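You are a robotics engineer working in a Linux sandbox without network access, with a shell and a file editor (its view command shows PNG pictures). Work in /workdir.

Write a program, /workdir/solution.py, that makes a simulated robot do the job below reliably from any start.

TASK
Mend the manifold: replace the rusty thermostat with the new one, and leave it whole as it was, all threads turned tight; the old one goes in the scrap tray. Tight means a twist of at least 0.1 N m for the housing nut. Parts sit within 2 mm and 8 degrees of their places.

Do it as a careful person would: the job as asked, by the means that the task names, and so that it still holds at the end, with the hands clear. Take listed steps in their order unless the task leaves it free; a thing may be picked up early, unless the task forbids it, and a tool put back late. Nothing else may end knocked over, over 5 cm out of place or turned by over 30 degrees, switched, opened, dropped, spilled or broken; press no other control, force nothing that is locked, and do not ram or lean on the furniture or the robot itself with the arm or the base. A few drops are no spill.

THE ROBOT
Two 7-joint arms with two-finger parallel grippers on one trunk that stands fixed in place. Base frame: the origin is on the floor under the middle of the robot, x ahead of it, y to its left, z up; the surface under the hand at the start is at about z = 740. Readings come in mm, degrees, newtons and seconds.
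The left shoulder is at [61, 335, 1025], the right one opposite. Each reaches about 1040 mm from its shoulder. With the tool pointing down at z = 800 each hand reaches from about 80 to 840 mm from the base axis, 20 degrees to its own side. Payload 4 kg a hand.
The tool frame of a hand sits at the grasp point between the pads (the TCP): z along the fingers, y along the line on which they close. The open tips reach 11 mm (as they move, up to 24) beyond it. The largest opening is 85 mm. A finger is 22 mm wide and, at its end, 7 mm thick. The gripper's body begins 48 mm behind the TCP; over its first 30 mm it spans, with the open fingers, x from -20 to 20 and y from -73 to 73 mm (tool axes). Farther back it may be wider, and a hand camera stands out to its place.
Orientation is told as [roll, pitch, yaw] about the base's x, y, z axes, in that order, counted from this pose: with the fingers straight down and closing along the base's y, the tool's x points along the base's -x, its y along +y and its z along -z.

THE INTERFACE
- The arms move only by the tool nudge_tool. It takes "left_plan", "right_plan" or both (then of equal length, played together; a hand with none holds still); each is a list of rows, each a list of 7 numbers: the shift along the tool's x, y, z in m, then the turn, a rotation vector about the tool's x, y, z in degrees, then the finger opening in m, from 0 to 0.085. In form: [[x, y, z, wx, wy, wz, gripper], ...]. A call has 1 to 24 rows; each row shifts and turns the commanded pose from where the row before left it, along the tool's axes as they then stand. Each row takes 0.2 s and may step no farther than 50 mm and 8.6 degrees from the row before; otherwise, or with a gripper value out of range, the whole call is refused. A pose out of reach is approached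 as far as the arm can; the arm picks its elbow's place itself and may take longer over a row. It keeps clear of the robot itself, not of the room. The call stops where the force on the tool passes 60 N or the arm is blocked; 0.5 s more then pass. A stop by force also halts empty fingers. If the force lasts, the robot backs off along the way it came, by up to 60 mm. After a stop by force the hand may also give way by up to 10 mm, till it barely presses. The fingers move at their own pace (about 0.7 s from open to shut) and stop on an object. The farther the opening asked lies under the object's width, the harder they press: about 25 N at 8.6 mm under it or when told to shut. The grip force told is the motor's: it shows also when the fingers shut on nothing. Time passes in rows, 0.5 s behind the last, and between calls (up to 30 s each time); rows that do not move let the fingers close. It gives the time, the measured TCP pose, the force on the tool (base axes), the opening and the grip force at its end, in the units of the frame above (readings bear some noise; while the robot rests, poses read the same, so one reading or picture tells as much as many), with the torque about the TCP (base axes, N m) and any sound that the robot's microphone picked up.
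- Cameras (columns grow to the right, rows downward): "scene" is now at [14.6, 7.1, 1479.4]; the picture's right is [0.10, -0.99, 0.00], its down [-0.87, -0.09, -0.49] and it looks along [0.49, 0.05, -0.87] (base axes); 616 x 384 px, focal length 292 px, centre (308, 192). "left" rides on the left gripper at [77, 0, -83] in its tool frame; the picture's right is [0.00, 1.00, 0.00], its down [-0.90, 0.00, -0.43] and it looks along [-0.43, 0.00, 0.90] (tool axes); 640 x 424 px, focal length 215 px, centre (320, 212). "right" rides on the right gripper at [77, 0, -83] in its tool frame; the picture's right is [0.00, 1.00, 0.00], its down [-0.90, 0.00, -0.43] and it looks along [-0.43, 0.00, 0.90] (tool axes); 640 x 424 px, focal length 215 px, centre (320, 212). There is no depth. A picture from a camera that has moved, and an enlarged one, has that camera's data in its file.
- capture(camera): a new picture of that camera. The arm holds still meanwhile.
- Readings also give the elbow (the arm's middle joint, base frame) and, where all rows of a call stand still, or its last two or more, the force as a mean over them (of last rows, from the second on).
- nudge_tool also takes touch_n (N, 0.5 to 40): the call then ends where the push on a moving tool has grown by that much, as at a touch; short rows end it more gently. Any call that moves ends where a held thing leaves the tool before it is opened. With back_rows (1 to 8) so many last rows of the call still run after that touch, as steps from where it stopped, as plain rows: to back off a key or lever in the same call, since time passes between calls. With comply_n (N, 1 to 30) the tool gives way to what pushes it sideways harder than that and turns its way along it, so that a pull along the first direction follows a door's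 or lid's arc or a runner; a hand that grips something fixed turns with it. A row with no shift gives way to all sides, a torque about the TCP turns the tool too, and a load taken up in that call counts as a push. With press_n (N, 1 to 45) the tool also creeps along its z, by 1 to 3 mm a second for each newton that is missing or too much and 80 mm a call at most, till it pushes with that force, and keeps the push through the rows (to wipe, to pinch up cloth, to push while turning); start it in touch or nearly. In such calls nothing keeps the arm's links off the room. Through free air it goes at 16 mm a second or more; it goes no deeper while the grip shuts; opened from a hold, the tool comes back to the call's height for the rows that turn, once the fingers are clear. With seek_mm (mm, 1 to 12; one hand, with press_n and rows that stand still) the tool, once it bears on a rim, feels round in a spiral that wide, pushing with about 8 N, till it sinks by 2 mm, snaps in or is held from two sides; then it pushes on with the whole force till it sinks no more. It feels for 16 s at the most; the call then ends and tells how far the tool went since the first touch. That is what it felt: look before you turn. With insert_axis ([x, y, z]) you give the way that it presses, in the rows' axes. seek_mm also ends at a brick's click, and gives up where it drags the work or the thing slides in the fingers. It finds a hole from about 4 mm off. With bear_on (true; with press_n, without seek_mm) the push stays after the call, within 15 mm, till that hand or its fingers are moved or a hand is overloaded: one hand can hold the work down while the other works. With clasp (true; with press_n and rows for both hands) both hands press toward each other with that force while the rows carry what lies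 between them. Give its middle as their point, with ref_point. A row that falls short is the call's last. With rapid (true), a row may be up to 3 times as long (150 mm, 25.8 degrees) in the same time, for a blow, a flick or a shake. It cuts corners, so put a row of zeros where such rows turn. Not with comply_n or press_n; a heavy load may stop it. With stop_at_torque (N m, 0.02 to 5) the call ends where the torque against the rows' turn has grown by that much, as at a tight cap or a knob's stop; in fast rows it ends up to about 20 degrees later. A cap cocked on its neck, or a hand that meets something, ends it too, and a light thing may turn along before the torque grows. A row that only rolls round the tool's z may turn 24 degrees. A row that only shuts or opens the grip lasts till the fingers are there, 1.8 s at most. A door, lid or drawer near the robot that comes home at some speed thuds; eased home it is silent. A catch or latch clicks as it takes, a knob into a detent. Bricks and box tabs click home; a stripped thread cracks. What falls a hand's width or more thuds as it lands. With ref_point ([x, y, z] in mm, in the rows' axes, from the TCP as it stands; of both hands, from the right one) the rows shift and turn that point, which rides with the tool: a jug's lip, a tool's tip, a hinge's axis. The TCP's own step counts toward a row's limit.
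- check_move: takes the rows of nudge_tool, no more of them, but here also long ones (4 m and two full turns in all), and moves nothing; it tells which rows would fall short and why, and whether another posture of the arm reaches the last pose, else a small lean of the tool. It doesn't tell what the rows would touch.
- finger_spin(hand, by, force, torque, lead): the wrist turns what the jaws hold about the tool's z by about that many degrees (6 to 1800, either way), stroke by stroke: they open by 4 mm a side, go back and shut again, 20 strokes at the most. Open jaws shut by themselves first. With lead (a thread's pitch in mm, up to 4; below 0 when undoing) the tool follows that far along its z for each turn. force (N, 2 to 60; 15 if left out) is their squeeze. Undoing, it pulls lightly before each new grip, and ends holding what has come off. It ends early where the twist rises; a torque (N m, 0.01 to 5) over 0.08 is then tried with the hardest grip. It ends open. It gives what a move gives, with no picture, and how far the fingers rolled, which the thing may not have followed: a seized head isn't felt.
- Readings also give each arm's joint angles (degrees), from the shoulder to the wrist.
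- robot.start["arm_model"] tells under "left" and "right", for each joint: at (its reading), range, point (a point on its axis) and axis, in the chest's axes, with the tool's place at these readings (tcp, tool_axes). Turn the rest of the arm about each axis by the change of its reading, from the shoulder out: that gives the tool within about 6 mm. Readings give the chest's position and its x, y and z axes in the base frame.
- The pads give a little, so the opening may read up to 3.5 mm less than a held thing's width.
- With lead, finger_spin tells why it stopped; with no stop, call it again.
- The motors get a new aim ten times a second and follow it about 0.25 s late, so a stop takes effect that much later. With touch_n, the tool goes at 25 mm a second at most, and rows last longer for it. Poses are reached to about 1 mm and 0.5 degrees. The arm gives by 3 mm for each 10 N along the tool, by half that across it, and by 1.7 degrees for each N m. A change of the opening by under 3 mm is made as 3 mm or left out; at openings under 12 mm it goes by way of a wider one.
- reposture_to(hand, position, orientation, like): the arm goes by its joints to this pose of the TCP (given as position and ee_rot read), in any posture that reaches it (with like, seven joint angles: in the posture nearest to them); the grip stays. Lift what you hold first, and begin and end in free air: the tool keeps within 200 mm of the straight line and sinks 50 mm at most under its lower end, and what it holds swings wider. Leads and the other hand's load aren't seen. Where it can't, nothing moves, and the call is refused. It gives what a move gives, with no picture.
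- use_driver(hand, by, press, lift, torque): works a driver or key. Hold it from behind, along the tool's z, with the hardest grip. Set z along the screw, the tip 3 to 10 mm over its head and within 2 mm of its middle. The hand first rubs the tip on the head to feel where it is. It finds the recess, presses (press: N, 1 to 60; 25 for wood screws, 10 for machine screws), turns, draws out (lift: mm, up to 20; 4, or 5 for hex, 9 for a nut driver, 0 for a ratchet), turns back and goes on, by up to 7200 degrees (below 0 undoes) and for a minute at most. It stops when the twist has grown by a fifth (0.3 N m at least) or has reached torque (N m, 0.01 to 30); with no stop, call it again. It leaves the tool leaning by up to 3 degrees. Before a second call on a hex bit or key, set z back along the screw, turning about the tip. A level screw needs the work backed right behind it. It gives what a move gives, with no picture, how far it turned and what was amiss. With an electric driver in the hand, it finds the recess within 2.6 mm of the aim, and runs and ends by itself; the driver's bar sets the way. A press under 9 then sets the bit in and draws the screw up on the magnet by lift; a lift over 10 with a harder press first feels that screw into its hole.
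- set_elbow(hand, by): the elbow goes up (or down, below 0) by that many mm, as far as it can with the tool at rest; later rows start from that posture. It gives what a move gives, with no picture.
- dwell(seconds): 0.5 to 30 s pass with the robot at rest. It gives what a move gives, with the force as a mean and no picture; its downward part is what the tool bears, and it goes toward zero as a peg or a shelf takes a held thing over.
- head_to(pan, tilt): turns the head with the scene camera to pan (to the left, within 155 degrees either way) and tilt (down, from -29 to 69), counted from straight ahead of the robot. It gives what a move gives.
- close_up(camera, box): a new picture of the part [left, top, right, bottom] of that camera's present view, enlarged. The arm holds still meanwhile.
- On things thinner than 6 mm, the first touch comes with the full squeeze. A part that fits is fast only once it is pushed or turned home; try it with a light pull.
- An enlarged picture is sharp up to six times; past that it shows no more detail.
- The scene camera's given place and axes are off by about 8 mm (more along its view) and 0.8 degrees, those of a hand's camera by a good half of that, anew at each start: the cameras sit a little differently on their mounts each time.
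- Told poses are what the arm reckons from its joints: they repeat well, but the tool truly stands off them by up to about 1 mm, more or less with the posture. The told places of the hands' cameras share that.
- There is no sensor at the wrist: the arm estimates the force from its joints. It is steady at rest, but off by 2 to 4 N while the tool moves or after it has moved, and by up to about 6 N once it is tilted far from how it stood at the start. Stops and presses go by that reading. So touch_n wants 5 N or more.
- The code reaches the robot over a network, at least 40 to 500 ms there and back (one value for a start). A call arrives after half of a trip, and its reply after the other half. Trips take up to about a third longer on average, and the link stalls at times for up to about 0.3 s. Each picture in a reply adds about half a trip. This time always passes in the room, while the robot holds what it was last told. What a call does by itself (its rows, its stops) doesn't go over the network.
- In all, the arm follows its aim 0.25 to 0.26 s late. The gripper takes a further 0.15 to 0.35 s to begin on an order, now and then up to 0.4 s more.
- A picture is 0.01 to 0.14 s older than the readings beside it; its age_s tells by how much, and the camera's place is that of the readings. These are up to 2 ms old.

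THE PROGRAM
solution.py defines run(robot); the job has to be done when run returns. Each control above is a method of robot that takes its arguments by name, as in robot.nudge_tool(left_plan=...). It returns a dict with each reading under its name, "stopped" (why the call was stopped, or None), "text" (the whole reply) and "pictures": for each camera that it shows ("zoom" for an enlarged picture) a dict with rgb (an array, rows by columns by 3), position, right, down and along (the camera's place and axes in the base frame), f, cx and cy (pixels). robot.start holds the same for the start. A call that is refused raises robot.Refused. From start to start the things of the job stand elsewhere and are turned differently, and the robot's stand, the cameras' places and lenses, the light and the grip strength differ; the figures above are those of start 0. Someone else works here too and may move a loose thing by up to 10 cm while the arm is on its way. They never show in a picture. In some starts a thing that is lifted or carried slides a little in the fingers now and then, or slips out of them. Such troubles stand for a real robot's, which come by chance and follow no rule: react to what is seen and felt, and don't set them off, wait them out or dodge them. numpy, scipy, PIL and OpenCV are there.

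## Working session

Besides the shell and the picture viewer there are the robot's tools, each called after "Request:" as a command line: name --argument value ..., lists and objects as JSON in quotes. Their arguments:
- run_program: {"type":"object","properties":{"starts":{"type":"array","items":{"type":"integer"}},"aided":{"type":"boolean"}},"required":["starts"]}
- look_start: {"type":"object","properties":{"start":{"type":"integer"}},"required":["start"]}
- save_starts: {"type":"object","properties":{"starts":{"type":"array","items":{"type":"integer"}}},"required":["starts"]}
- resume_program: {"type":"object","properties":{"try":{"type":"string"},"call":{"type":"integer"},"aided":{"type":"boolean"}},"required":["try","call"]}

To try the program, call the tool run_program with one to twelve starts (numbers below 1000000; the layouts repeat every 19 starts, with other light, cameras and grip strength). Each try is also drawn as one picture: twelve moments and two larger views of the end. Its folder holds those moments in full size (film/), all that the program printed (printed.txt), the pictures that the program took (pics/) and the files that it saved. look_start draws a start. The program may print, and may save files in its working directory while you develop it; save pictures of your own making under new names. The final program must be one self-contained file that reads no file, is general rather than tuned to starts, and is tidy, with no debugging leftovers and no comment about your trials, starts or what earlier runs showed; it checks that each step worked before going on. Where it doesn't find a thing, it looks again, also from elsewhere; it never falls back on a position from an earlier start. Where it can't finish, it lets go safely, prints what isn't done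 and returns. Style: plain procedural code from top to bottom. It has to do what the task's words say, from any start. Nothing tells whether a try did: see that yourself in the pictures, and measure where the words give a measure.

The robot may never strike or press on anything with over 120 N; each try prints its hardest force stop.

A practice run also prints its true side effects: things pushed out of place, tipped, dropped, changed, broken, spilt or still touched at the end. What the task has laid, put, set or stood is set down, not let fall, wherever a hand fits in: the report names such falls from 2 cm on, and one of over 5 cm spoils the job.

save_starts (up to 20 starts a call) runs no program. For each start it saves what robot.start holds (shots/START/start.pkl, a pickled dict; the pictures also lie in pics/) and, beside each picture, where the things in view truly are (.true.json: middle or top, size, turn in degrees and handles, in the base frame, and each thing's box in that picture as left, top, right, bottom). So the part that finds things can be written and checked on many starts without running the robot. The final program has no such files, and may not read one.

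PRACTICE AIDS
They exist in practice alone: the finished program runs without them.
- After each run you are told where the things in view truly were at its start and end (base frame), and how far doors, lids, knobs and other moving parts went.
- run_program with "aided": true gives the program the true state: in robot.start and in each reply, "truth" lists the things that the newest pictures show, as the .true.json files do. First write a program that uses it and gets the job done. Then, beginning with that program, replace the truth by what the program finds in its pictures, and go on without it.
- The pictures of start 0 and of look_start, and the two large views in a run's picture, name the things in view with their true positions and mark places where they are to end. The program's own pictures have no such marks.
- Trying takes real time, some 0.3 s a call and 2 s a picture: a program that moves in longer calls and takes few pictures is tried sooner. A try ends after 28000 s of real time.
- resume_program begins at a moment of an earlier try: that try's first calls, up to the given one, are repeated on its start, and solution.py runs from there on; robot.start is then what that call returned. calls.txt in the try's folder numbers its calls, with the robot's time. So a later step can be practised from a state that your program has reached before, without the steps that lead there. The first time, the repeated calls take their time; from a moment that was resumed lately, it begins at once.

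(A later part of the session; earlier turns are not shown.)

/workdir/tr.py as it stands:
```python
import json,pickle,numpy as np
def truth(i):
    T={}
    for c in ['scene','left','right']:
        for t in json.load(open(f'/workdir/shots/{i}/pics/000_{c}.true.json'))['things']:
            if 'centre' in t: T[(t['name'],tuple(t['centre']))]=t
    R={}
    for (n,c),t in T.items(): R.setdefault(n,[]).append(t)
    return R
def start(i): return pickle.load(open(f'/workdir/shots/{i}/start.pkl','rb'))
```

```bash
cd /workdir; python3 -c "
from tr import *
for i in range(19,38):
    R=truth(i)
    g=lambda n:(R[n][0]['centre'],R[n][0]['yaw'],R[n][0]['tilt']) if n in R else None
    t=g('thermostat');b=g('spare part board')
    print(i,'T',t,'B',b, None if not (b and t) else np.round(np.hypot(*(np.array(t[0])-b[0])[:2])),'H',g('thermostat housing'))
"
cat > solution.py <<'E'
import numpy as np
from scipy.spatial.transform import Rotation as Rot
def run(robot):
    r=robot.head_to(pan=0,tilt=40)
    print(r['text'])
    print(r.get('truth'))
    r=robot.capture(camera='scene')
    r=robot.close_up(camera='right',box=[317,213,561,381])
    r=robot.close_up(camera='left',box=[135,205,395,400])
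    r=robot.close_up(camera='left',box=[340,90,450,200])
    r=robot.close_up(camera='right',box=[320,105,440,210])
    print(r['text'])
    print({k:v for k,v in r['pictures']['zoom'].items() if k!='rgb'}, r['pictures']['zoom']['rgb'].shape)
E
```

```text
19 T ([384.0, 294.0, 762.0], -149.0, 140) B ([462.0, 241.0, 760.0], -56.0, 0) 94.0 H ([442.0, -90.0, 845.0], -57.0, 0)
20 T ([575.0, 295.0, 773.0], -162.0, 0) B ([519.0, 277.0, 760.0], -108.0, 0) 59.0 H ([605.0, 13.0, 845.0], -82.0, 0)
21 T ([425.0, 252.0, 773.0], 95.0, 0) B ([393.0, 213.0, 760.0], -71.0, 0) 50.0 H ([374.0, -124.0, 845.0], -121.0, 0)
22 T ([391.0, 247.0, 774.0], -122.0, 9) B None None H ([375.0, -96.0, 845.0], -92.0, 0)
23 T ([503.0, 351.0, 773.0], -14.0, 0) B ([480.0, 286.0, 760.0], -65.0, 0) 69.0 H ([462.0, 66.0, 845.0], -51.0, 0)
24 T ([415.0, 217.0, 773.0], 112.0, 0) B ([447.0, 179.0, 760.0], -79.0, 0) 50.0 H ([385.0, -91.0, 845.0], -159.0, 0)
25 T ([353.0, 287.0, 774.0], 134.0, 8) B ([392.0, 268.0, 760.0], -112.0, 0) 43.0 H ([381.0, -16.0, 845.0], -72.0, 0)
26 T ([513.0, 459.0, 777.0], -63.0, 0) B ([513.0, 459.0, 760.0], -63.0, 0) 0.0 H ([498.0, 48.0, 845.0], -67.0, 0)
27 T ([480.0, 344.0, 763.0], -164.0, 136) B ([394.0, 358.0, 760.0], -93.0, 0) 87.0 H ([318.0, 107.0, 845.0], -83.0, 0)
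28 T ([491.0, 391.0, 765.0], -28.0, 78) B ([467.0, 330.0, 760.0], -125.0, 0) 66.0 H ([482.0, 13.0, 845.0], -86.0, 0)
29 T ([408.0, 225.0, 773.0], 36.0, 0) B ([457.0, 239.0, 760.0], -110.0, 0) 51.0 H ([447.0, -19.0, 845.0], -27.0, 0)
30 T ([401.0, 359.0, 777.0], -98.0, 0) B ([401.0, 359.0, 760.0], -98.0, 0) 0.0 H ([433.0, -9.0, 845.0], -37.0, 0)
31 T ([399.0, 322.0, 774.0], 13.0, 9) B ([394.0, 280.0, 760.0], -115.0, 0) 42.0 H ([417.0, -52.0, 845.0], -51.0, 0)
32 T ([394.0, 280.0, 773.0], -82.0, 0) B None None H ([431.0, -49.0, 845.0], -105.0, 0)
33 T ([415.0, 264.0, 773.0], 174.0, 0) B ([473.0, 273.0, 760.0], -118.0, 0) 59.0 H ([477.0, -55.0, 845.0], -113.0, 0)
34 T ([482.0, 327.0, 765.0], -104.0, 78) B ([545.0, 341.0, 760.0], -84.0, 0) 65.0 H ([467.0, -47.0, 845.0], -141.0, 0)
35 T ([413.0, 297.0, 774.0], -35.0, 8) B None None H ([365.0, -56.0, 845.0], -46.0, 0)
36 T ([415.0, 221.0, 774.0], -48.0, 10) B ([439.0, 254.0, 760.0], -86.0, 0) 41.0 H ([356.0, 26.0, 845.0], -15.0, 0)
37 T ([484.0, 414.0, 765.0], -77.0, 78) B ([426.0, 386.0, 760.0], -72.0, 0) 64.0 H ([475.0, -23.0, 845.0], -86.0, 0)
```

Request:
run_program --starts '[0]' --aided true

```text
start 0: the program ran to its end; ended at 3 s after 6 calls; force stops 0; side effects: none; picture: runs/004_start0/film.png
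truly, at the start (base frame, mm): water manifold middle [436.0, -94.0, 785.0], turned -57.0 degrees; thermostat middle [384.0, 294.0, 762.0], turned -149.0 degrees; thermostat housing middle [442.0, -90.0, 845.0], turned -57.0 degrees; housing nut middle [416.0, -51.0, 827.0], turned -57.0 degrees; housing nut middle [468.0, -129.0, 827.0], turned -57.0 degrees; scrap tray top [461.0, -308.0, 744.0], turned -92.0 degrees; spare part board middle [462.0, 241.0, 760.0], turned -56.0 degrees; thermostat leaflet middle [699.0, -4.0, 873.0], turned -80.0 degrees; scrap tray middle [461.0, -308.0, 754.0], turned -92.0 degrees
truly, at the end (base frame, mm): water manifold middle [436.0, -94.0, 785.0], turned -57.0 degrees; thermostat middle [384.0, 294.0, 762.0], turned -149.0 degrees; thermostat housing middle [442.0, -90.0, 845.0], turned -57.0 degrees; housing nut middle [416.0, -51.0, 827.0], turned -57.0 degrees; housing nut middle [468.0, -129.0, 827.0], turned -57.0 degrees; rusty thermostat middle [442.0, -90.0, 805.0], turned -57.0 degrees; scrap tray top [461.0, -308.0, 744.0], turned -92.0 degrees; spare part board middle [462.0, 241.0, 760.0], turned -56.0 degrees; thermostat leaflet middle [699.0, -4.0, 873.0], turned -80.0 degrees; scrap tray middle [461.0, -308.0, 754.0], turned -92.0 degrees
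clock: 1.4
left_position: [445.9, 110.0, 1102.5]
left_ee_rot: [0.0, 0.1, 0.1]
left_ft_force: [0.1, 0.0, 0.2]
left_moment: [0.0, 0.01, 0.02]
left_width: 85.0
left_grip_force: 0.0
left_joint angles: [12.1, 20.2, -26.3, 73.6, 8.7, 88.3, 142.6]
left_elbow: [201.0, 305.9, 1420.9]
right_position: [402.9, -222.1, 1147.3]
right_ee_rot: [0.0, 0.0, -0.1]
right_ft_force: [0.2, 0.1, -0.3]
right_moment: [-0.02, 0.02, -0.01]
right_width: 85.0
right_grip_force: 0.0
right_joint angles: [-34.8, 16.1, -70.4, 79.9, 15.2, 94.4, 146.4]
right_elbow: [144.9, -401.1, 1431.1]
chest position: [-0.1, 0.1, 1024.8]
chest axes: [[1.0, 0.0, 0.0], [0.0, 1.0, 0.0], [0.0, 0.0, 1.0]]
head pan, tilt: [0.0, 40.0]
[{'name': 'water manifold', 'centre': [436.0, -94.0, 785.0], 'size': [200.0, 125.0, 91.0], 'yaw': -57.0, 'tilt': 0, 'foot_top_z': [740.0, 831.0]}, {'name': 'thermostat', 'centre': [384.0, 294.0, 762.0], 'size': [54.0, 54.0, 48.0], 'yaw': -149.0, 'tilt': 140, 'foot_top_z': [727.0, 798.0]}, {'name': 'thermostat housing', 'centre': [442.0, -90.0, 845.0], 'size': [119.0, 70.0, 66.0], 'yaw': -57.0, 'tilt': 0, 'foot_top_z': [812.0, 878.0]}, {'name': 'housing nut', 'centre': [416.0, -51.0, 827.0], 'size': [17.0, 17.0, 11.0], 'yaw': -57.0, 'tilt': 0, 'foot_top_z': [822.0, 833.0]}, {'name': 'housing nut', 'centre': [468.0, -129.0, 827.0], 'size': [17.0, 17.0, 11.0], 'yaw': -57.0, 'tilt': 0, 'foot_top_z': [822.0, 833.0]}, {'name': 'scrap tray', 'top': [461.0, -308.0, 744.0], 'size': [144.0, 114.0], 'yaw': -92.0}, {'name': 'spare part board', 'centre': [462.0, 241.0, 760.0], 'size': [110.0, 110.0, 41.0], 'yaw': -56.0, 'tilt': 0, 'foot_top_z': [740.0, 781.0]}, {'name': 'thermostat leaflet', 'centre': [699.0, -4.0, 873.0], 'size': [420.0, 193.0, 265.0], 'yaw': -80.0, 'tilt': 0, 'foot_top_z': [740.0, 1005.0]}, {'name':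 'scrap tray', 'centre': [461.0, -308.0, 754.0], 'size': [150.0, 120.0, 28.0], 'yaw': -92.0, 'tilt': 0, 'foot_top_z': [740.0, 768.0]}]
4.04 times; it has an f, cx and cy of its own
{'position': array([ 325.4, -221.9, 1231.1]), 'right': array([5.e-04, 1.e+00, 1.e-04]), 'down': array([ 9.021e-01, -6.000e-04,  4.317e-01]), 'along': array([ 4.317e-01, -1.000e-04, -9.021e-01]), 'f': 866.5, 'cx': 77.7, 'cy': 432.1, 'age_s': 0.031} (424, 640, 3)
```

```bash
cd /workdir; ls -R runs/004_start0; cat runs/004_start0/calls.txt
```

```text
runs/004_start0:
calls.txt
film
film.png
pics
printed.txt
solution.py

runs/004_start0/film:
00_0s.png
01_0s.png
02_0s.png
03_2s.png
04_2s.png
05_2s.png
06_2s.png
07_2s.png
08_2s.png
09_3s.png
10_3s.png
11_3s.png

runs/004_start0/pics:
000_left.json
000_left.png
000_right.json
000_right.png
000_scene.json
000_scene.png
002_scene.json
002_scene.png
003_zoom.json
003_zoom.png
004_zoom.json
004_zoom.png
005_zoom.json
005_zoom.png
006_zoom.json
006_zoom.png
1 1.4 s head_to
2 1.6 s capture
3 2.1 s close_up
4 2.5 s close_up
5 2.8 s close_up
6 3.1 s close_up
```

View /workdir/runs/004_start0/film.png

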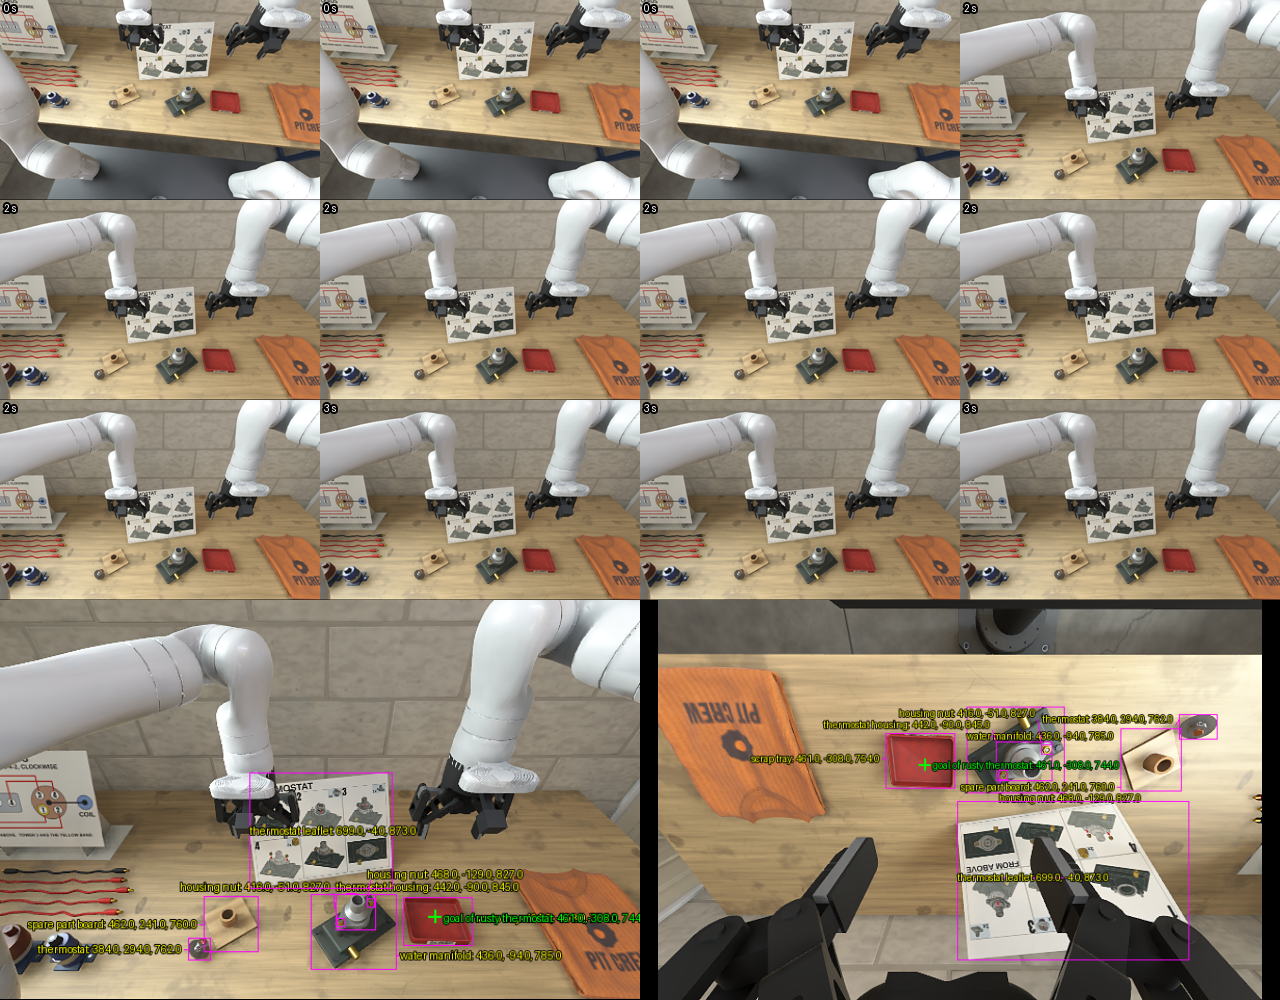

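```bash
cd /workdir; cat > mont.py <<'E'
import sys
from PIL import Image, ImageDraw
def mont(files,out,cols=2,scale=1.0,labels=None):
    ims=[Image.open(f).convert('RGB') if isinstance(f,str) else Image.fromarray(f) for f in files]
    ims=[i.resize((int(i.width*scale),int(i.height*scale)),Image.LANCZOS) for i in ims]
    W=max(i.width for i in ims);H=max(i.height for i in ims)
    M=Image.new('RGB',(W*cols,H*((len(ims)+cols-1)//cols)))
    for k,i in enumerate(ims):
        l=labels[k] if labels else (files[k].split('/')[-1] if isinstance(files[k],str) else str(k))
        ImageDraw.Draw(i).text((4,4),str(l),fill=(255,0,255))
        M.paste(i,((k%cols)*W,(k//cols)*H))
    M.save(out)
if __name__=='__main__':
    mont(sys.argv[4:],sys.argv[1],int(sys.argv[2]),float(sys.argv[3]))
E
python3 mont.py tmp/a.png 2 1 runs/004_start0/pics/*zoom.png
```

```text
(no output)
```

View /workdir/tmp/a.png

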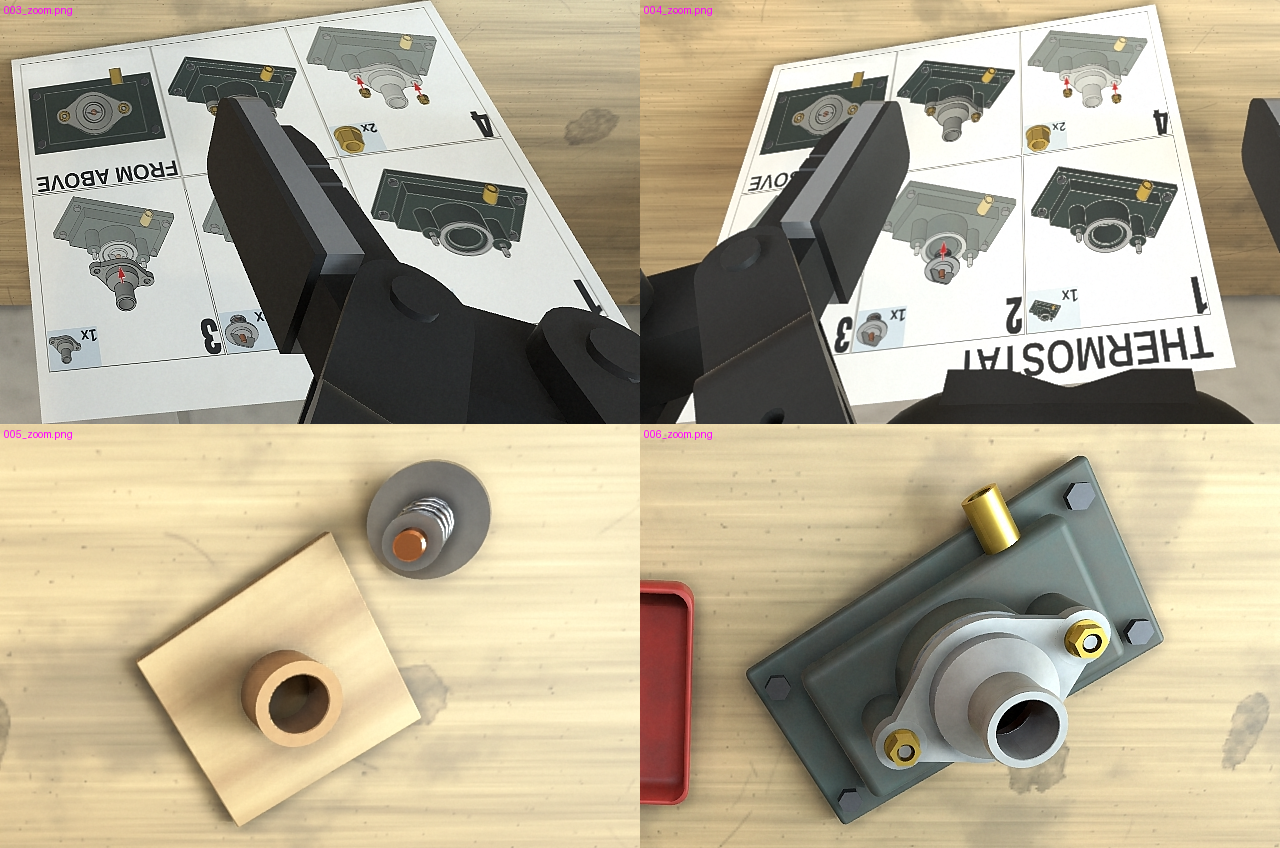

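```bash
cd /workdir; cat > lib0.py <<'E'
import numpy as np, math
from scipy.spatial.transform import Rotation as Rot
R0=np.diag([-1.,1.,-1.])
S={'grip':{'left':85.,'right':85.}}
def rot_of(rpy): return Rot.from_euler('xyz',rpy,degrees=True).as_matrix()@R0
def rpy_of(R): return Rot.from_matrix(R@R0).as_euler('xyz',degrees=True)
def init(robot):
    S['robot']=robot; S['r']=robot.start
    for h in ('left','right'): S['grip'][h]=85. if robot.start[h+'_grip_force']<3 and robot.start[h+'_width']>80 else (0. if robot.start[h+'_grip_force']>3 else robot.start[h+'_width'])
def call(name,**k):
    r=getattr(S['robot'],name)(**k)
    if 'left_position' in r: S['r']=r
    return r
def pose(h):
    r=S['r']; return np.array(r[h+'_position'],float),rot_of(r[h+'_ee_rot'])
def rows_to(p,R,q,Q,g,step=40.,turn=8.):
    rv=Rot.from_matrix(R.T@Q).as_rotvec()
    ang=np.degrees(np.linalg.norm(rv))
    n=max(1,math.ceil(np.linalg.norm(q-p)/step),math.ceil(ang/turn))
    rows=[]
    for i in range(n):
        Ri=R@Rot.from_rotvec(rv*i/n).as_matrix()
        rows.append([*map(float,Ri.T@(q-p)/n/1000),*map(float,np.degrees(rv)/n),g/1000])
    return rows
def move(h,q=None,Q=None,g=None,step=40.,turn=8.,**k):
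    p,R=pose(h)
    q=p if q is None else np.array(q,float); Q=R if Q is None else Q
    if g is not None: S['grip'][h]=g
    rows=rows_to(p,R,q,Q,S['grip'][h],step,turn)
    for i in range(0,len(rows),24):
        r=call('nudge_tool',**{h+'_plan':rows[i:i+24]},**k)
        if r['stopped']: break
    return r
def grip(h,g):
    S['grip'][h]=g
    return call('nudge_tool',**{h+'_plan':[[0,0,0,0,0,0,g/1000]]})
def show(h,tag='',r=None):
    r=r or S['r']
    print(tag,'t',r['clock'],h,r[h+'_position'],r[h+'_ee_rot'],'F',r[h+'_ft_force'],'M',r[h+'_moment'],'w',r[h+'_width'],r[h+'_grip_force'],'J',r[h+'_joint angles'],'stop',r['stopped'])
def project(c,P):
    d=np.asarray(P,float)-c['position']; z=d@c['along']
    return np.stack([c['cx']+c['f']*(d@c['right'])/z,c['cy']+c['f']*(d@c['down'])/z],-1)
def handcam(h):
    p,R=pose(h)
    return dict(position=p+R@[77,0,-83],right=R@[0,1,0],down=R@[-.902,0,-.431],along=R@[-.431,0,.902],f=S['robot'].start['pictures'][h]['f'] if h in S['robot'].start.get('pictures',{}) else 215,cx=320,cy=212)
def zoom(h,P,rad):
    c=handcam(h); u,v=project(c,P); r=rad*c['f']/((np.array(P)-c['position'])@c['along'])
    b=[max(0,u-r*1.5),max(0,v-r),min(640,u+r*1.5),min(424,v+r)]
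    return call('close_up',camera=h,box=[int(round(x)) for x in b])['pictures']['zoom']
def thing(name,r=None):
    return [t for t in (r or S['robot'].start)['truth'] if t['name']==name and 'centre' in t]
E
cat > exp.py <<'E'
def run(robot):
    init(robot)
    T=np.array(thing('thermostat')[0]['centre']); H=np.array(thing('thermostat housing')[0]['centre'])
    r=move('right',[330,-150,1050],rot_of([0,-35,15])); show('right'); print(list(r.keys()), r['pictures'].keys())
    call('capture',camera='right')
    zoom('right',[680,-4,873],150)
    for dy in (-130,0,130):
        zoom('right',[680,-4+dy,930],70); zoom('right',[650,-4+dy,820],70)
    move('right',[400,-300,1050],rot_of([0,0,0]))
    for yaw in (0,):
        R=rot_of([0,0,yaw])
        move('left',T+[0,0,150],R); show('left')
        move('left',T+[0,0,70],R); show('left')
        call('capture',camera='left')
        zoom('left',T,40)
    R=rot_of([0,-40,0])
    move('left',T+[0,0,70]-R[:,2]*30,R); show('left')
    zoom('left',T,40)
    R=rot_of([0,-40,-60])
    move('left',T+[0,0,70]-R[:,2]*30,R); show('left')
    zoom('left',T,40)
    move('left',T+[0,0,270],rot_of([0,0,0])); show('left')
    move('right',H+[0,0,150],rot_of([0,0,0])); show('right')
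    move('right',H+[0,0,70],rot_of([0,0,0])); show('right')
    call('capture',camera='right')
    zoom('right',H-[0,0,20],60)
    R=rot_of([0,-35,33])
    move('right',H+[0,0,40]-R[:,2]*70,R); show('right')
    zoom('right',H-[0,0,20],60)
    move('right',H+[0,0,200],rot_of([0,0,0])); show('right')
E
cat lib0.py exp.py > solution.py
```

```text
(no output)
```

Request:
run_program --starts '[10,9]' --aided true

```text
start 10: the program ran to its end; ended at 33 s after 26 calls; force stops 0; side effects: none; picture: runs/005_start10/film.png
truly, at the start (base frame, mm): water manifold middle [443.0, -26.0, 785.0], turned -27.0 degrees; thermostat middle [408.0, 225.0, 773.0], turned 36.0 degrees; thermostat housing middle [447.0, -19.0, 845.0], turned -27.0 degrees; housing nut middle [405.0, 2.0, 827.0], turned -27.0 degrees; housing nut middle [489.0, -40.0, 827.0], turned -27.0 degrees; rusty thermostat middle [447.0, -19.0, 805.0], turned -27.0 degrees; scrap tray top [423.0, -366.0, 744.0], turned -75.0 degrees; thermostat leaflet middle [708.0, -118.0, 873.0], turned -80.0 degrees; spare part board middle [457.0, 239.0, 760.0], turned -110.0 degrees; scrap tray middle [423.0, -366.0, 754.0], turned -75.0 degrees
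truly, at the end (base frame, mm): water manifold middle [443.0, -26.0, 785.0], turned -27.0 degrees; thermostat middle [408.0, 225.0, 773.0], turned 36.0 degrees; thermostat housing middle [447.0, -19.0, 845.0], turned -27.0 degrees; housing nut middle [405.0, 2.0, 827.0], turned -27.0 degrees; housing nut middle [489.0, -40.0, 827.0], turned -27.0 degrees; rusty thermostat middle [447.0, -19.0, 805.0], turned -27.0 degrees; scrap tray top [423.0, -366.0, 744.0], turned -75.0 degrees; spare part board middle [457.0, 239.0, 760.0], turned -110.0 degrees; thermostat leaflet middle [708.0, -118.0, 873.0], turned -80.0 degrees; red plug middle [487.0, 517.0, 748.0], turned 0.0 degrees; red plug middle [557.0, 522.0, 748.0], turned 0.0 degrees
 t 1.8 right [330.0, -150.2, 1050.1] [0.2, -35.1, 15.0] F [-0.7, 0.9, 2.2] M [-0.23, 0.01, -0.21] w 85.2 0.1 J [-0.9, -22.2, -33.8, 129.4, -2.2, 35.8, 161.9] stop None
['stopped', 'text', 'clock', 'left_position', 'left_ee_rot', 'left_ft_force', 'left_moment', 'left_width', 'left_grip_force', 'left_joint angles', 'left_elbow', 'right_position', 'right_ee_rot', 'right_ft_force', 'right_moment', 'right_width', 'right_grip_force', 'right_joint angles', 'right_elbow', "right joints allow a turn about the tool's z of", 'chest position', 'chest axes', 'head pan, tilt', 'truth', 'pictures'] dict_keys([])
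 t 10.5 left [408.2, 225.1, 922.7] [-0.1, 0.1, 0.1] F [0.6, -1.6, 1.5] M [0.21, -0.09, -0.03] w 85.2 0.0 J [-0.8, 18.0, -21.9, 111.7, 8.3, 51.9, 154.6] stop None
 t 11.8 left [407.8, 224.4, 843.5] [0.0, 0.2, 0.0] F [-0.6, -0.2, 2.6] M [-0.01, -0.16, 0.02] w 85.2 0.0 J [2.2, 26.7, -19.3, 118.1, 14.0, 37.6, 149.1] stop None
 t 15.7 left [395.4, 224.4, 859.0] [0.2, -26.6, -0.3] F [1.1, -1.1, 1.7] M [0.12, 0.23, 0.09] w 85.2 0.1 J [61.4, 18.1, 41.6, 144.9, 22.9, -3.6, 133.3] stop None
 t 17.4 left [396.5, 224.5, 858.8] [0.3, -26.6, -0.7] F [-1.4, -1.0, 1.9] M [0.15, 0.0, 0.06] w 85.2 0.0 J [60.6, 18.1, 41.0, 144.8, 23.4, -3.7, 133.4] stop None
 t 21.0 left [408.4, 226.3, 1042.8] [0.0, 0.0, 0.3] F [-0.4, 0.1, 1.4] M [-0.03, -0.03, -0.02] w 85.2 0.0 J [33.2, 8.3, 19.7, 98.5, -2.9, 73.6, 166.8] stop None
 t 24.2 right [447.9, -20.6, 996.0] [0.1, 0.0, -0.5] F [0.0, 1.4, 1.8] M [-0.22, -0.18, -0.13] w 85.2 0.1 J [28.3, 28.9, -16.4, 78.8, 8.1, 73.5, 134.4] stop None
 t 25.7 right [446.8, -18.8, 914.4] [0.0, 0.1, 0.0] F [0.8, 1.3, 2.2] M [-0.42, 0.14, 0.01] w 85.2 0.0 J [28.4, 33.5, -16.4, 87.2, 10.2, 60.8, 132.8] stop None
 t 29.8 right [413.4, -39.8, 941.9] [-0.1, -35.1, 33.2] F [-0.5, 0.7, 2.7] M [-0.31, -0.07, -0.27] w 85.2 0.0 J [45.3, 11.1, 2.4, 129.4, 47.5, 7.2, 124.4] stop None
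 t 32.8 right [447.4, -19.2, 1045.4] [0.3, 0.1, 0.3] F [-0.2, 0.0, 0.9] M [-0.19, -0.08, -0.21] w 85.2 0.2 J [28.4, 27.3, -16.9, 72.1, 7.5, 81.5, 135.7] stop None

start 9: the program ran to its end; ended at 37 s after 26 calls; force stops 0; side effects: none; picture: runs/005_start9/film.png
truly, at the start (base frame, mm): water manifold middle [474.0, 12.0, 785.0], turned -86.0 degrees; thermostat middle [491.0, 391.0, 765.0], turned -28.0 degrees; thermostat housing middle [482.0, 13.0, 845.0], turned -86.0 degrees; housing nut middle [479.0, 59.0, 827.0], turned -86.0 degrees; housing nut middle [484.0, -34.0, 827.0], turned -86.0 degrees; scrap tray top [487.0, -195.0, 744.0], turned -76.0 degrees; spare part board middle [467.0, 330.0, 760.0], turned -125.0 degrees; scrap tray middle [487.0, -195.0, 754.0], turned -76.0 degrees; thermostat leaflet middle [727.0, 57.0, 873.0], turned -100.0 degrees
truly, at the end (base frame, mm): water manifold middle [474.0, 12.0, 785.0], turned -86.0 degrees; thermostat middle [491.0, 391.0, 765.0], turned -28.0 degrees; thermostat housing middle [482.0, 13.0, 845.0], turned -86.0 degrees; housing nut middle [479.0, 59.0, 827.0], turned -86.0 degrees; housing nut middle [484.0, -34.0, 827.0], turned -86.0 degrees; rusty thermostat middle [482.0, 13.0, 805.0], turned -86.0 degrees; scrap tray top [487.0, -195.0, 744.0], turned -76.0 degrees; spare part board middle [467.0, 330.0, 760.0], turned -125.0 degrees; thermostat leaflet middle [727.0, 57.0, 873.0], turned -100.0 degrees; scrap tray middle [487.0, -195.0, 754.0], turned -76.0 degrees; red plug middle [487.0, 667.0, 748.0], turned 0.0 degrees; red plug middle [557.0, 672.0, 748.0], turned 0.0 degrees; red plug middle [522.0, 702.0, 748.0], turned 0.0 degrees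; red plug middle [592.0, 707.0, 748.0], turned 0.0 degrees
 t 2.1 right [329.7, -150.4, 1050.3] [-0.2, -35.1, 15.1] F [-0.5, 0.1, -1.2] M [0.01, -0.22, -0.25] w 85.1 0.0 J [-12.3, -25.7, -39.0, 129.2, -13.1, 37.1, 174.2] stop None
['stopped', 'text', 'clock', 'left_position', 'left_ee_rot', 'left_ft_force', 'left_moment', 'left_width', 'left_grip_force', 'left_joint angles', 'left_elbow', 'right_position', 'right_ee_rot', 'right_ft_force', 'right_moment', 'right_width', 'right_grip_force', 'right_joint angles', 'right_elbow', "right joints allow a turn about the tool's z of", 'chest position', 'chest axes', 'head pan, tilt', 'truth', 'pictures'] dict_keys([])
 t 11.7 left [491.2, 391.0, 914.5] [-0.1, 0.2, 0.1] F [-0.4, -1.3, -0.9] M [0.12, -0.02, -0.12] w 85.1 0.1 J [-30.2, 29.1, -32.1, 99.2, 17.9, 57.0, 171.4] stop None
 t 13.0 left [491.1, 390.6, 834.8] [0.0, -0.2, -0.3] F [0.7, -1.4, -0.9] M [0.09, 0.17, -0.06] w 85.1 0.0 J [-31.4, 37.9, -34.9, 105.0, 29.1, 46.1, 161.8] stop None
 t 18.3 left [473.4, 391.2, 858.6] [0.0, -39.6, 0.0] F [-0.4, 1.8, 2.2] M [-0.09, 0.44, -0.08] w 85.1 0.0 J [-65.0, 64.4, -86.5, 144.8, 120.7, 64.2, 85.0] stop None
 t 22.4 left [479.3, 408.0, 857.3] [0.6, -40.2, -60.4] F [-2.2, 2.0, -1.0] M [-0.23, -0.24, 0.31] w 85.1 0.1 J [-56.4, 39.2, -26.0, 113.3, 141.5, -40.7, 127.1] stop None
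 t 26.0 left [491.4, 391.1, 1036.6] [0.0, -0.1, 0.3] F [-0.3, -1.3, 1.3] M [0.17, 0.07, 0.04] w 85.1 0.2 J [13.2, 19.1, 30.0, 87.2, 170.3, -76.2, 17.4] stop None
 t 28.9 right [482.7, 13.6, 994.3] [-0.1, 0.0, 0.0] F [-0.1, 0.3, -1.2] M [-0.09, -0.16, 0.02] w 85.1 0.1 J [24.9, 37.4, -27.7, 67.3, 16.8, 79.2, 129.2] stop None
 t 30.2 right [481.9, 12.5, 915.4] [-0.1, -0.1, 0.0] F [-0.1, 0.9, -1.9] M [-0.09, -0.07, -0.01] w 85.1 0.0 J [24.4, 40.9, -27.0, 76.2, 18.9, 67.3, 127.0] stop None
 t 33.9 right [448.2, -8.5, 942.4] [0.2, -35.2, 33.0] F [-1.3, -0.2, -1.7] M [-0.04, -0.32, -0.11] w 85.1 0.0 J [32.9, 16.8, -12.2, 121.5, 52.8, 11.8, 120.2] stop None
 t 37.1 right [482.5, 12.6, 1044.8] [0.2, -0.1, -0.1] F [-1.5, 1.2, -2.0] M [-0.11, -0.23, 0.0] w 85.1 0.1 J [29.9, 34.3, -18.0, 60.8, 9.9, 86.0, 134.3] stop None
```

```bash
cd /workdir; ls runs/005_start10/pics/*.png; python3 mont.py tmp/a.png 3 1 runs/005_start10/pics/00[4-9]_zoom.png;  python3 mont.py tmp/b.png 3 1 runs/005_start10/pics/01[3-9]_zoom.png runs/005_start9/pics/01[3-9]_zoom.png runs/005_start10/pics/02*.png
```

```text
runs/005_start10/pics/000_left.png
runs/005_start10/pics/000_right.png
runs/005_start10/pics/000_scene.png
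runs/005_start10/pics/002_right.png
runs/005_start10/pics/003_zoom.png
runs/005_start10/pics/004_zoom.png
runs/005_start10/pics/005_zoom.png
runs/005_start10/pics/006_zoom.png
runs/005_start10/pics/007_zoom.png
runs/005_start10/pics/008_zoom.png
runs/005_start10/pics/010_zoom.png
runs/005_start10/pics/015_left.png
runs/005_start10/pics/016_zoom.png
runs/005_start10/pics/018_zoom.png
runs/005_start10/pics/021_zoom.png
runs/005_start10/pics/026_right.png
runs/005_start10/pics/027_zoom.png
runs/005_start10/pics/030_zoom.png
```

View /workdir/tmp/a.png

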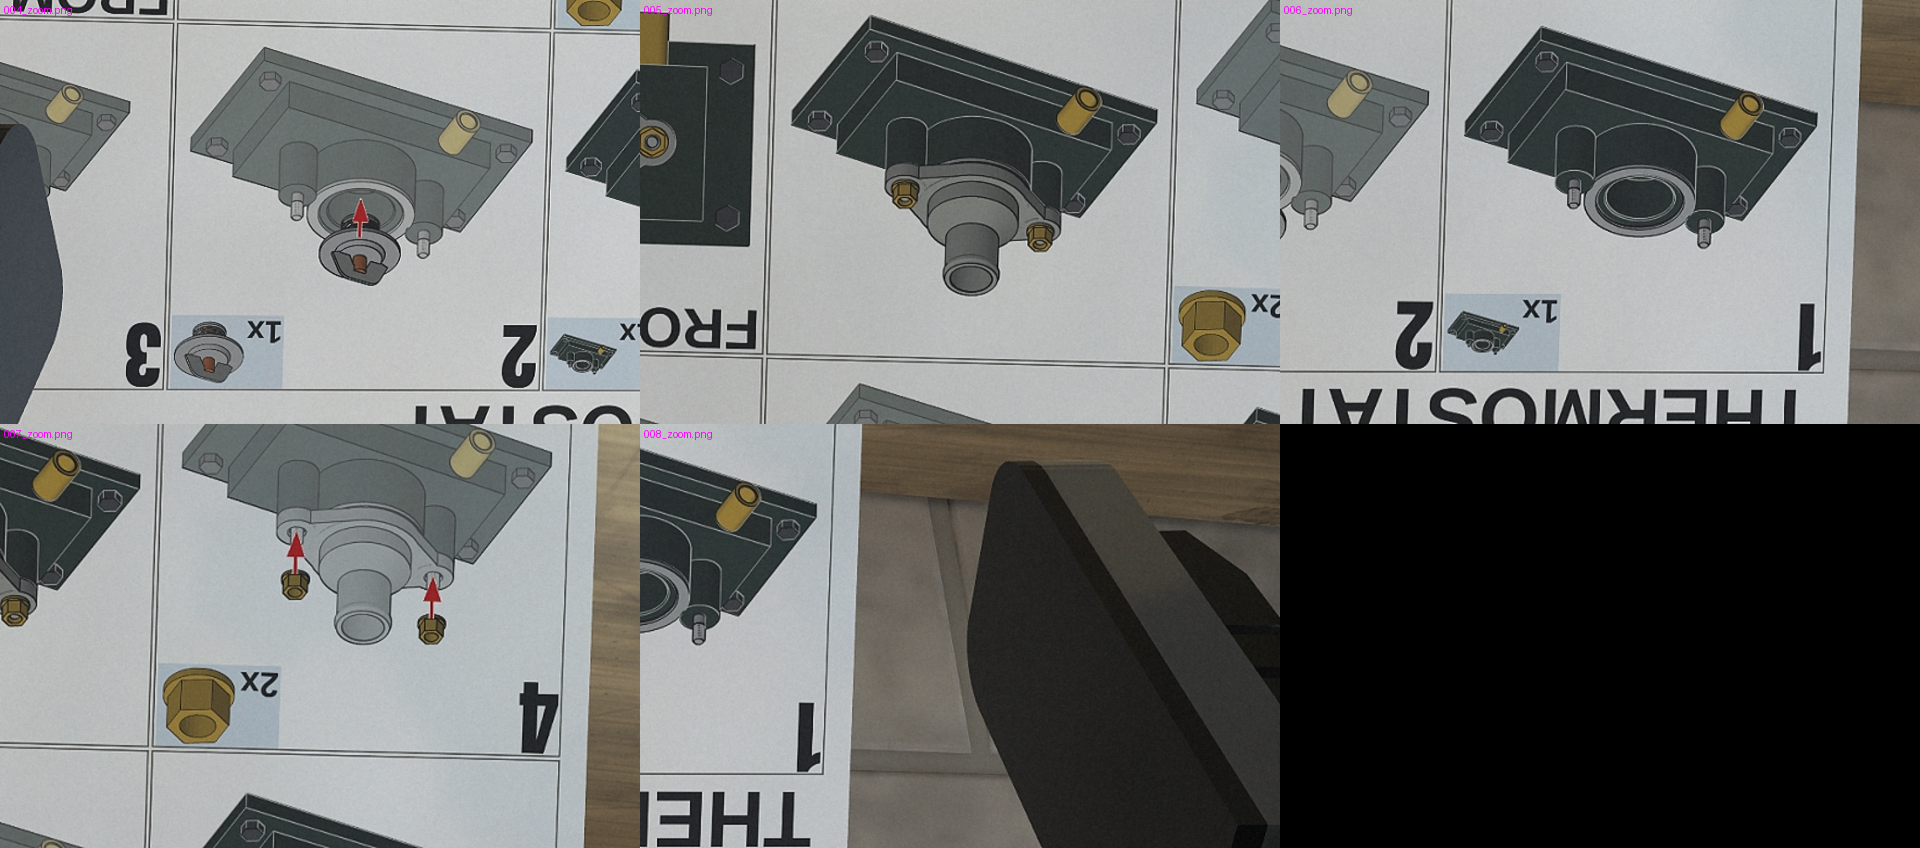

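View /workdir/tmp/b.png

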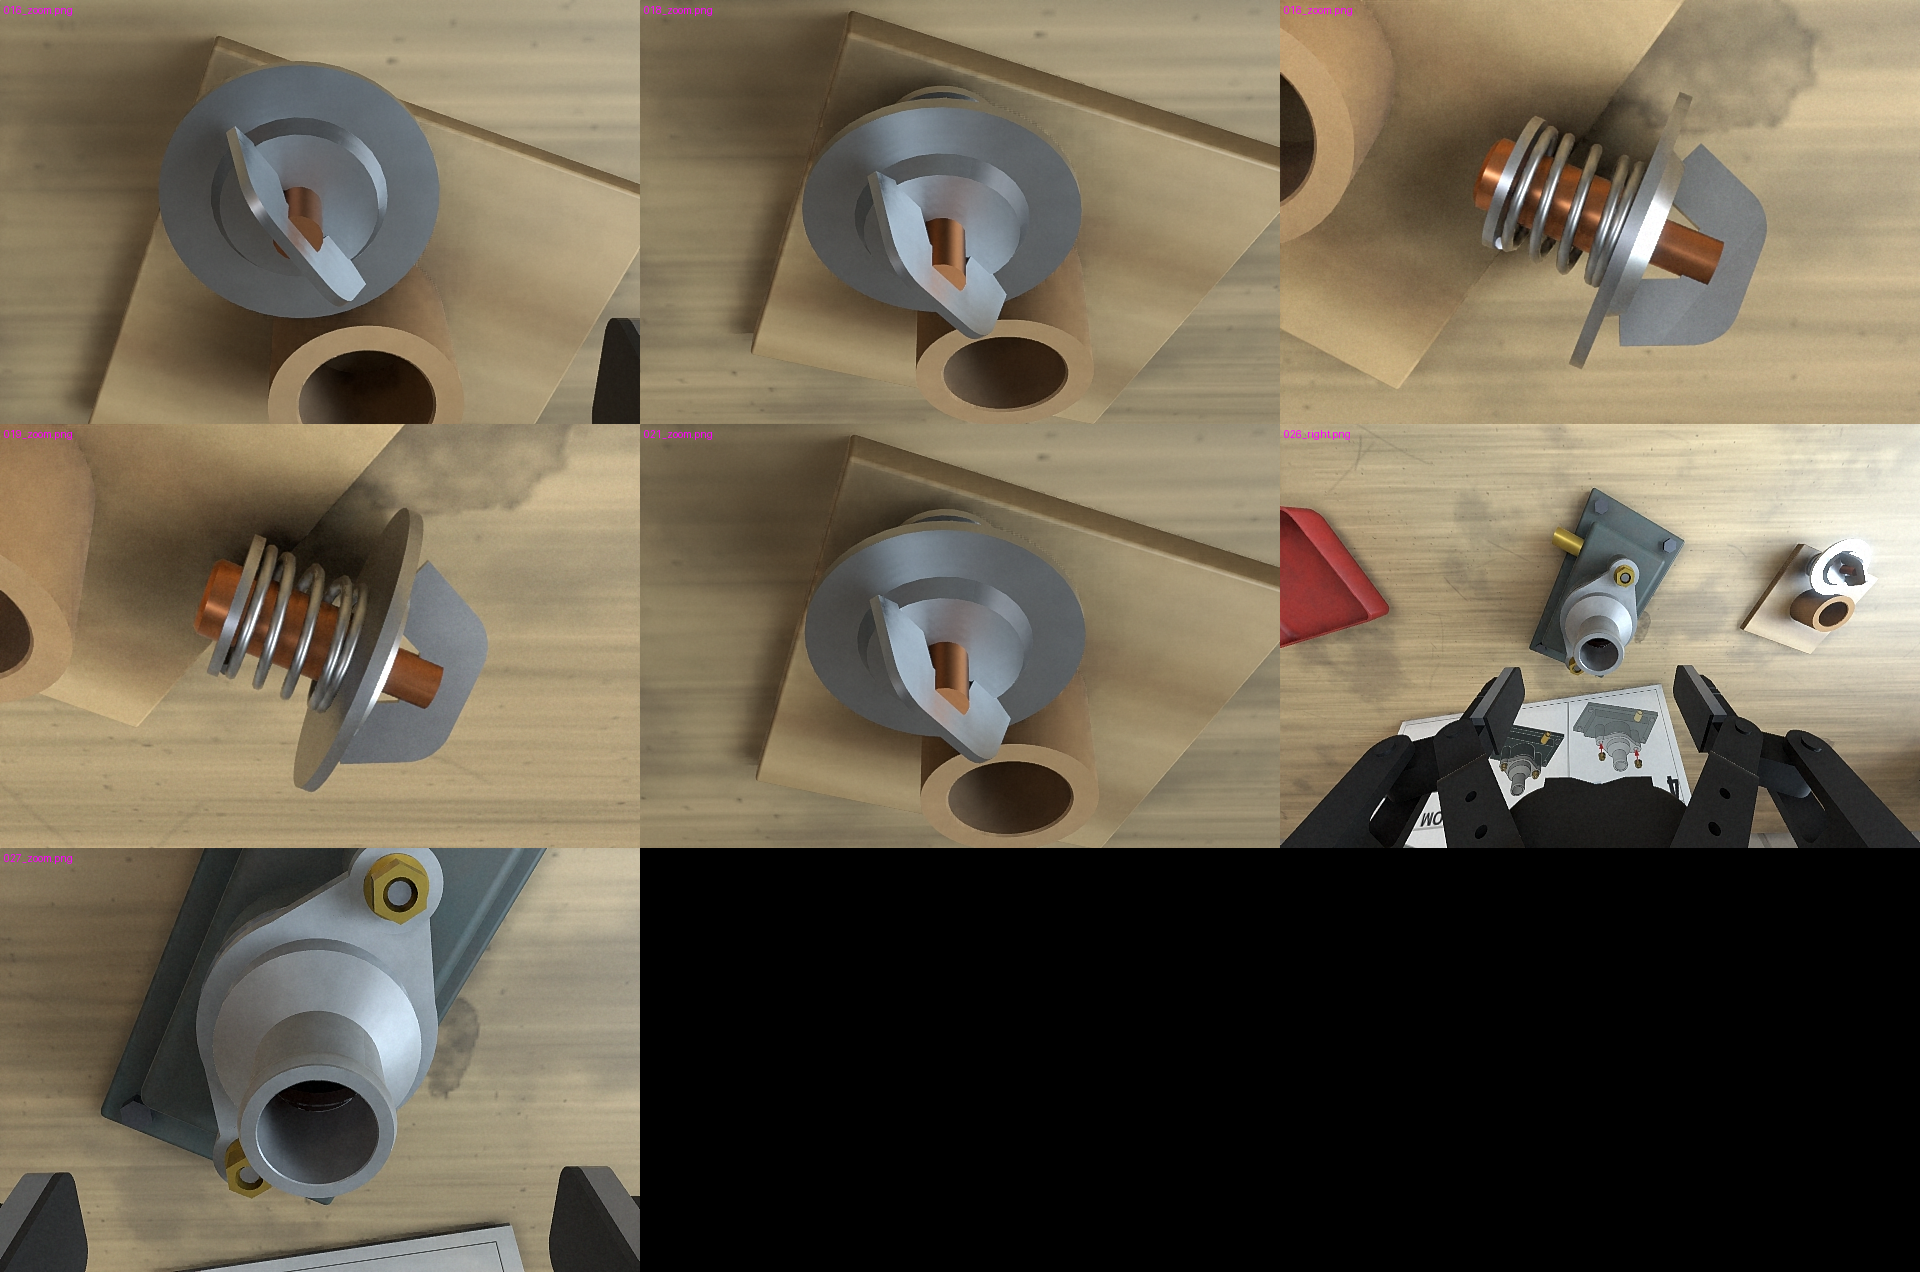

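```bash
cd /workdir; ls runs/005_start9/pics/*.png; python3 mont.py tmp/b.png 2 1.4 runs/005_start10/pics/030_zoom.png runs/005_start9/pics/02*zoom.png  runs/005_start9/pics/03*zoom.png; cat runs/005_start10/calls.txt | tail -5
```

```text
runs/005_start9/pics/000_left.png
runs/005_start9/pics/000_right.png
runs/005_start9/pics/000_scene.png
runs/005_start9/pics/002_right.png
runs/005_start9/pics/003_zoom.png
runs/005_start9/pics/004_zoom.png
runs/005_start9/pics/005_zoom.png
runs/005_start9/pics/006_zoom.png
runs/005_start9/pics/008_zoom.png
runs/005_start9/pics/009_zoom.png
runs/005_start9/pics/010_zoom.png
runs/005_start9/pics/015_left.png
runs/005_start9/pics/016_zoom.png
runs/005_start9/pics/019_zoom.png
runs/005_start9/pics/021_zoom.png
runs/005_start9/pics/026_right.png
runs/005_start9/pics/027_zoom.png
runs/005_start9/pics/030_zoom.png
22 26.2 s capture
23 26.7 s close_up
24 29.8 s nudge_tool
25 30.2 s close_up
26 32.8 s nudge_tool
```

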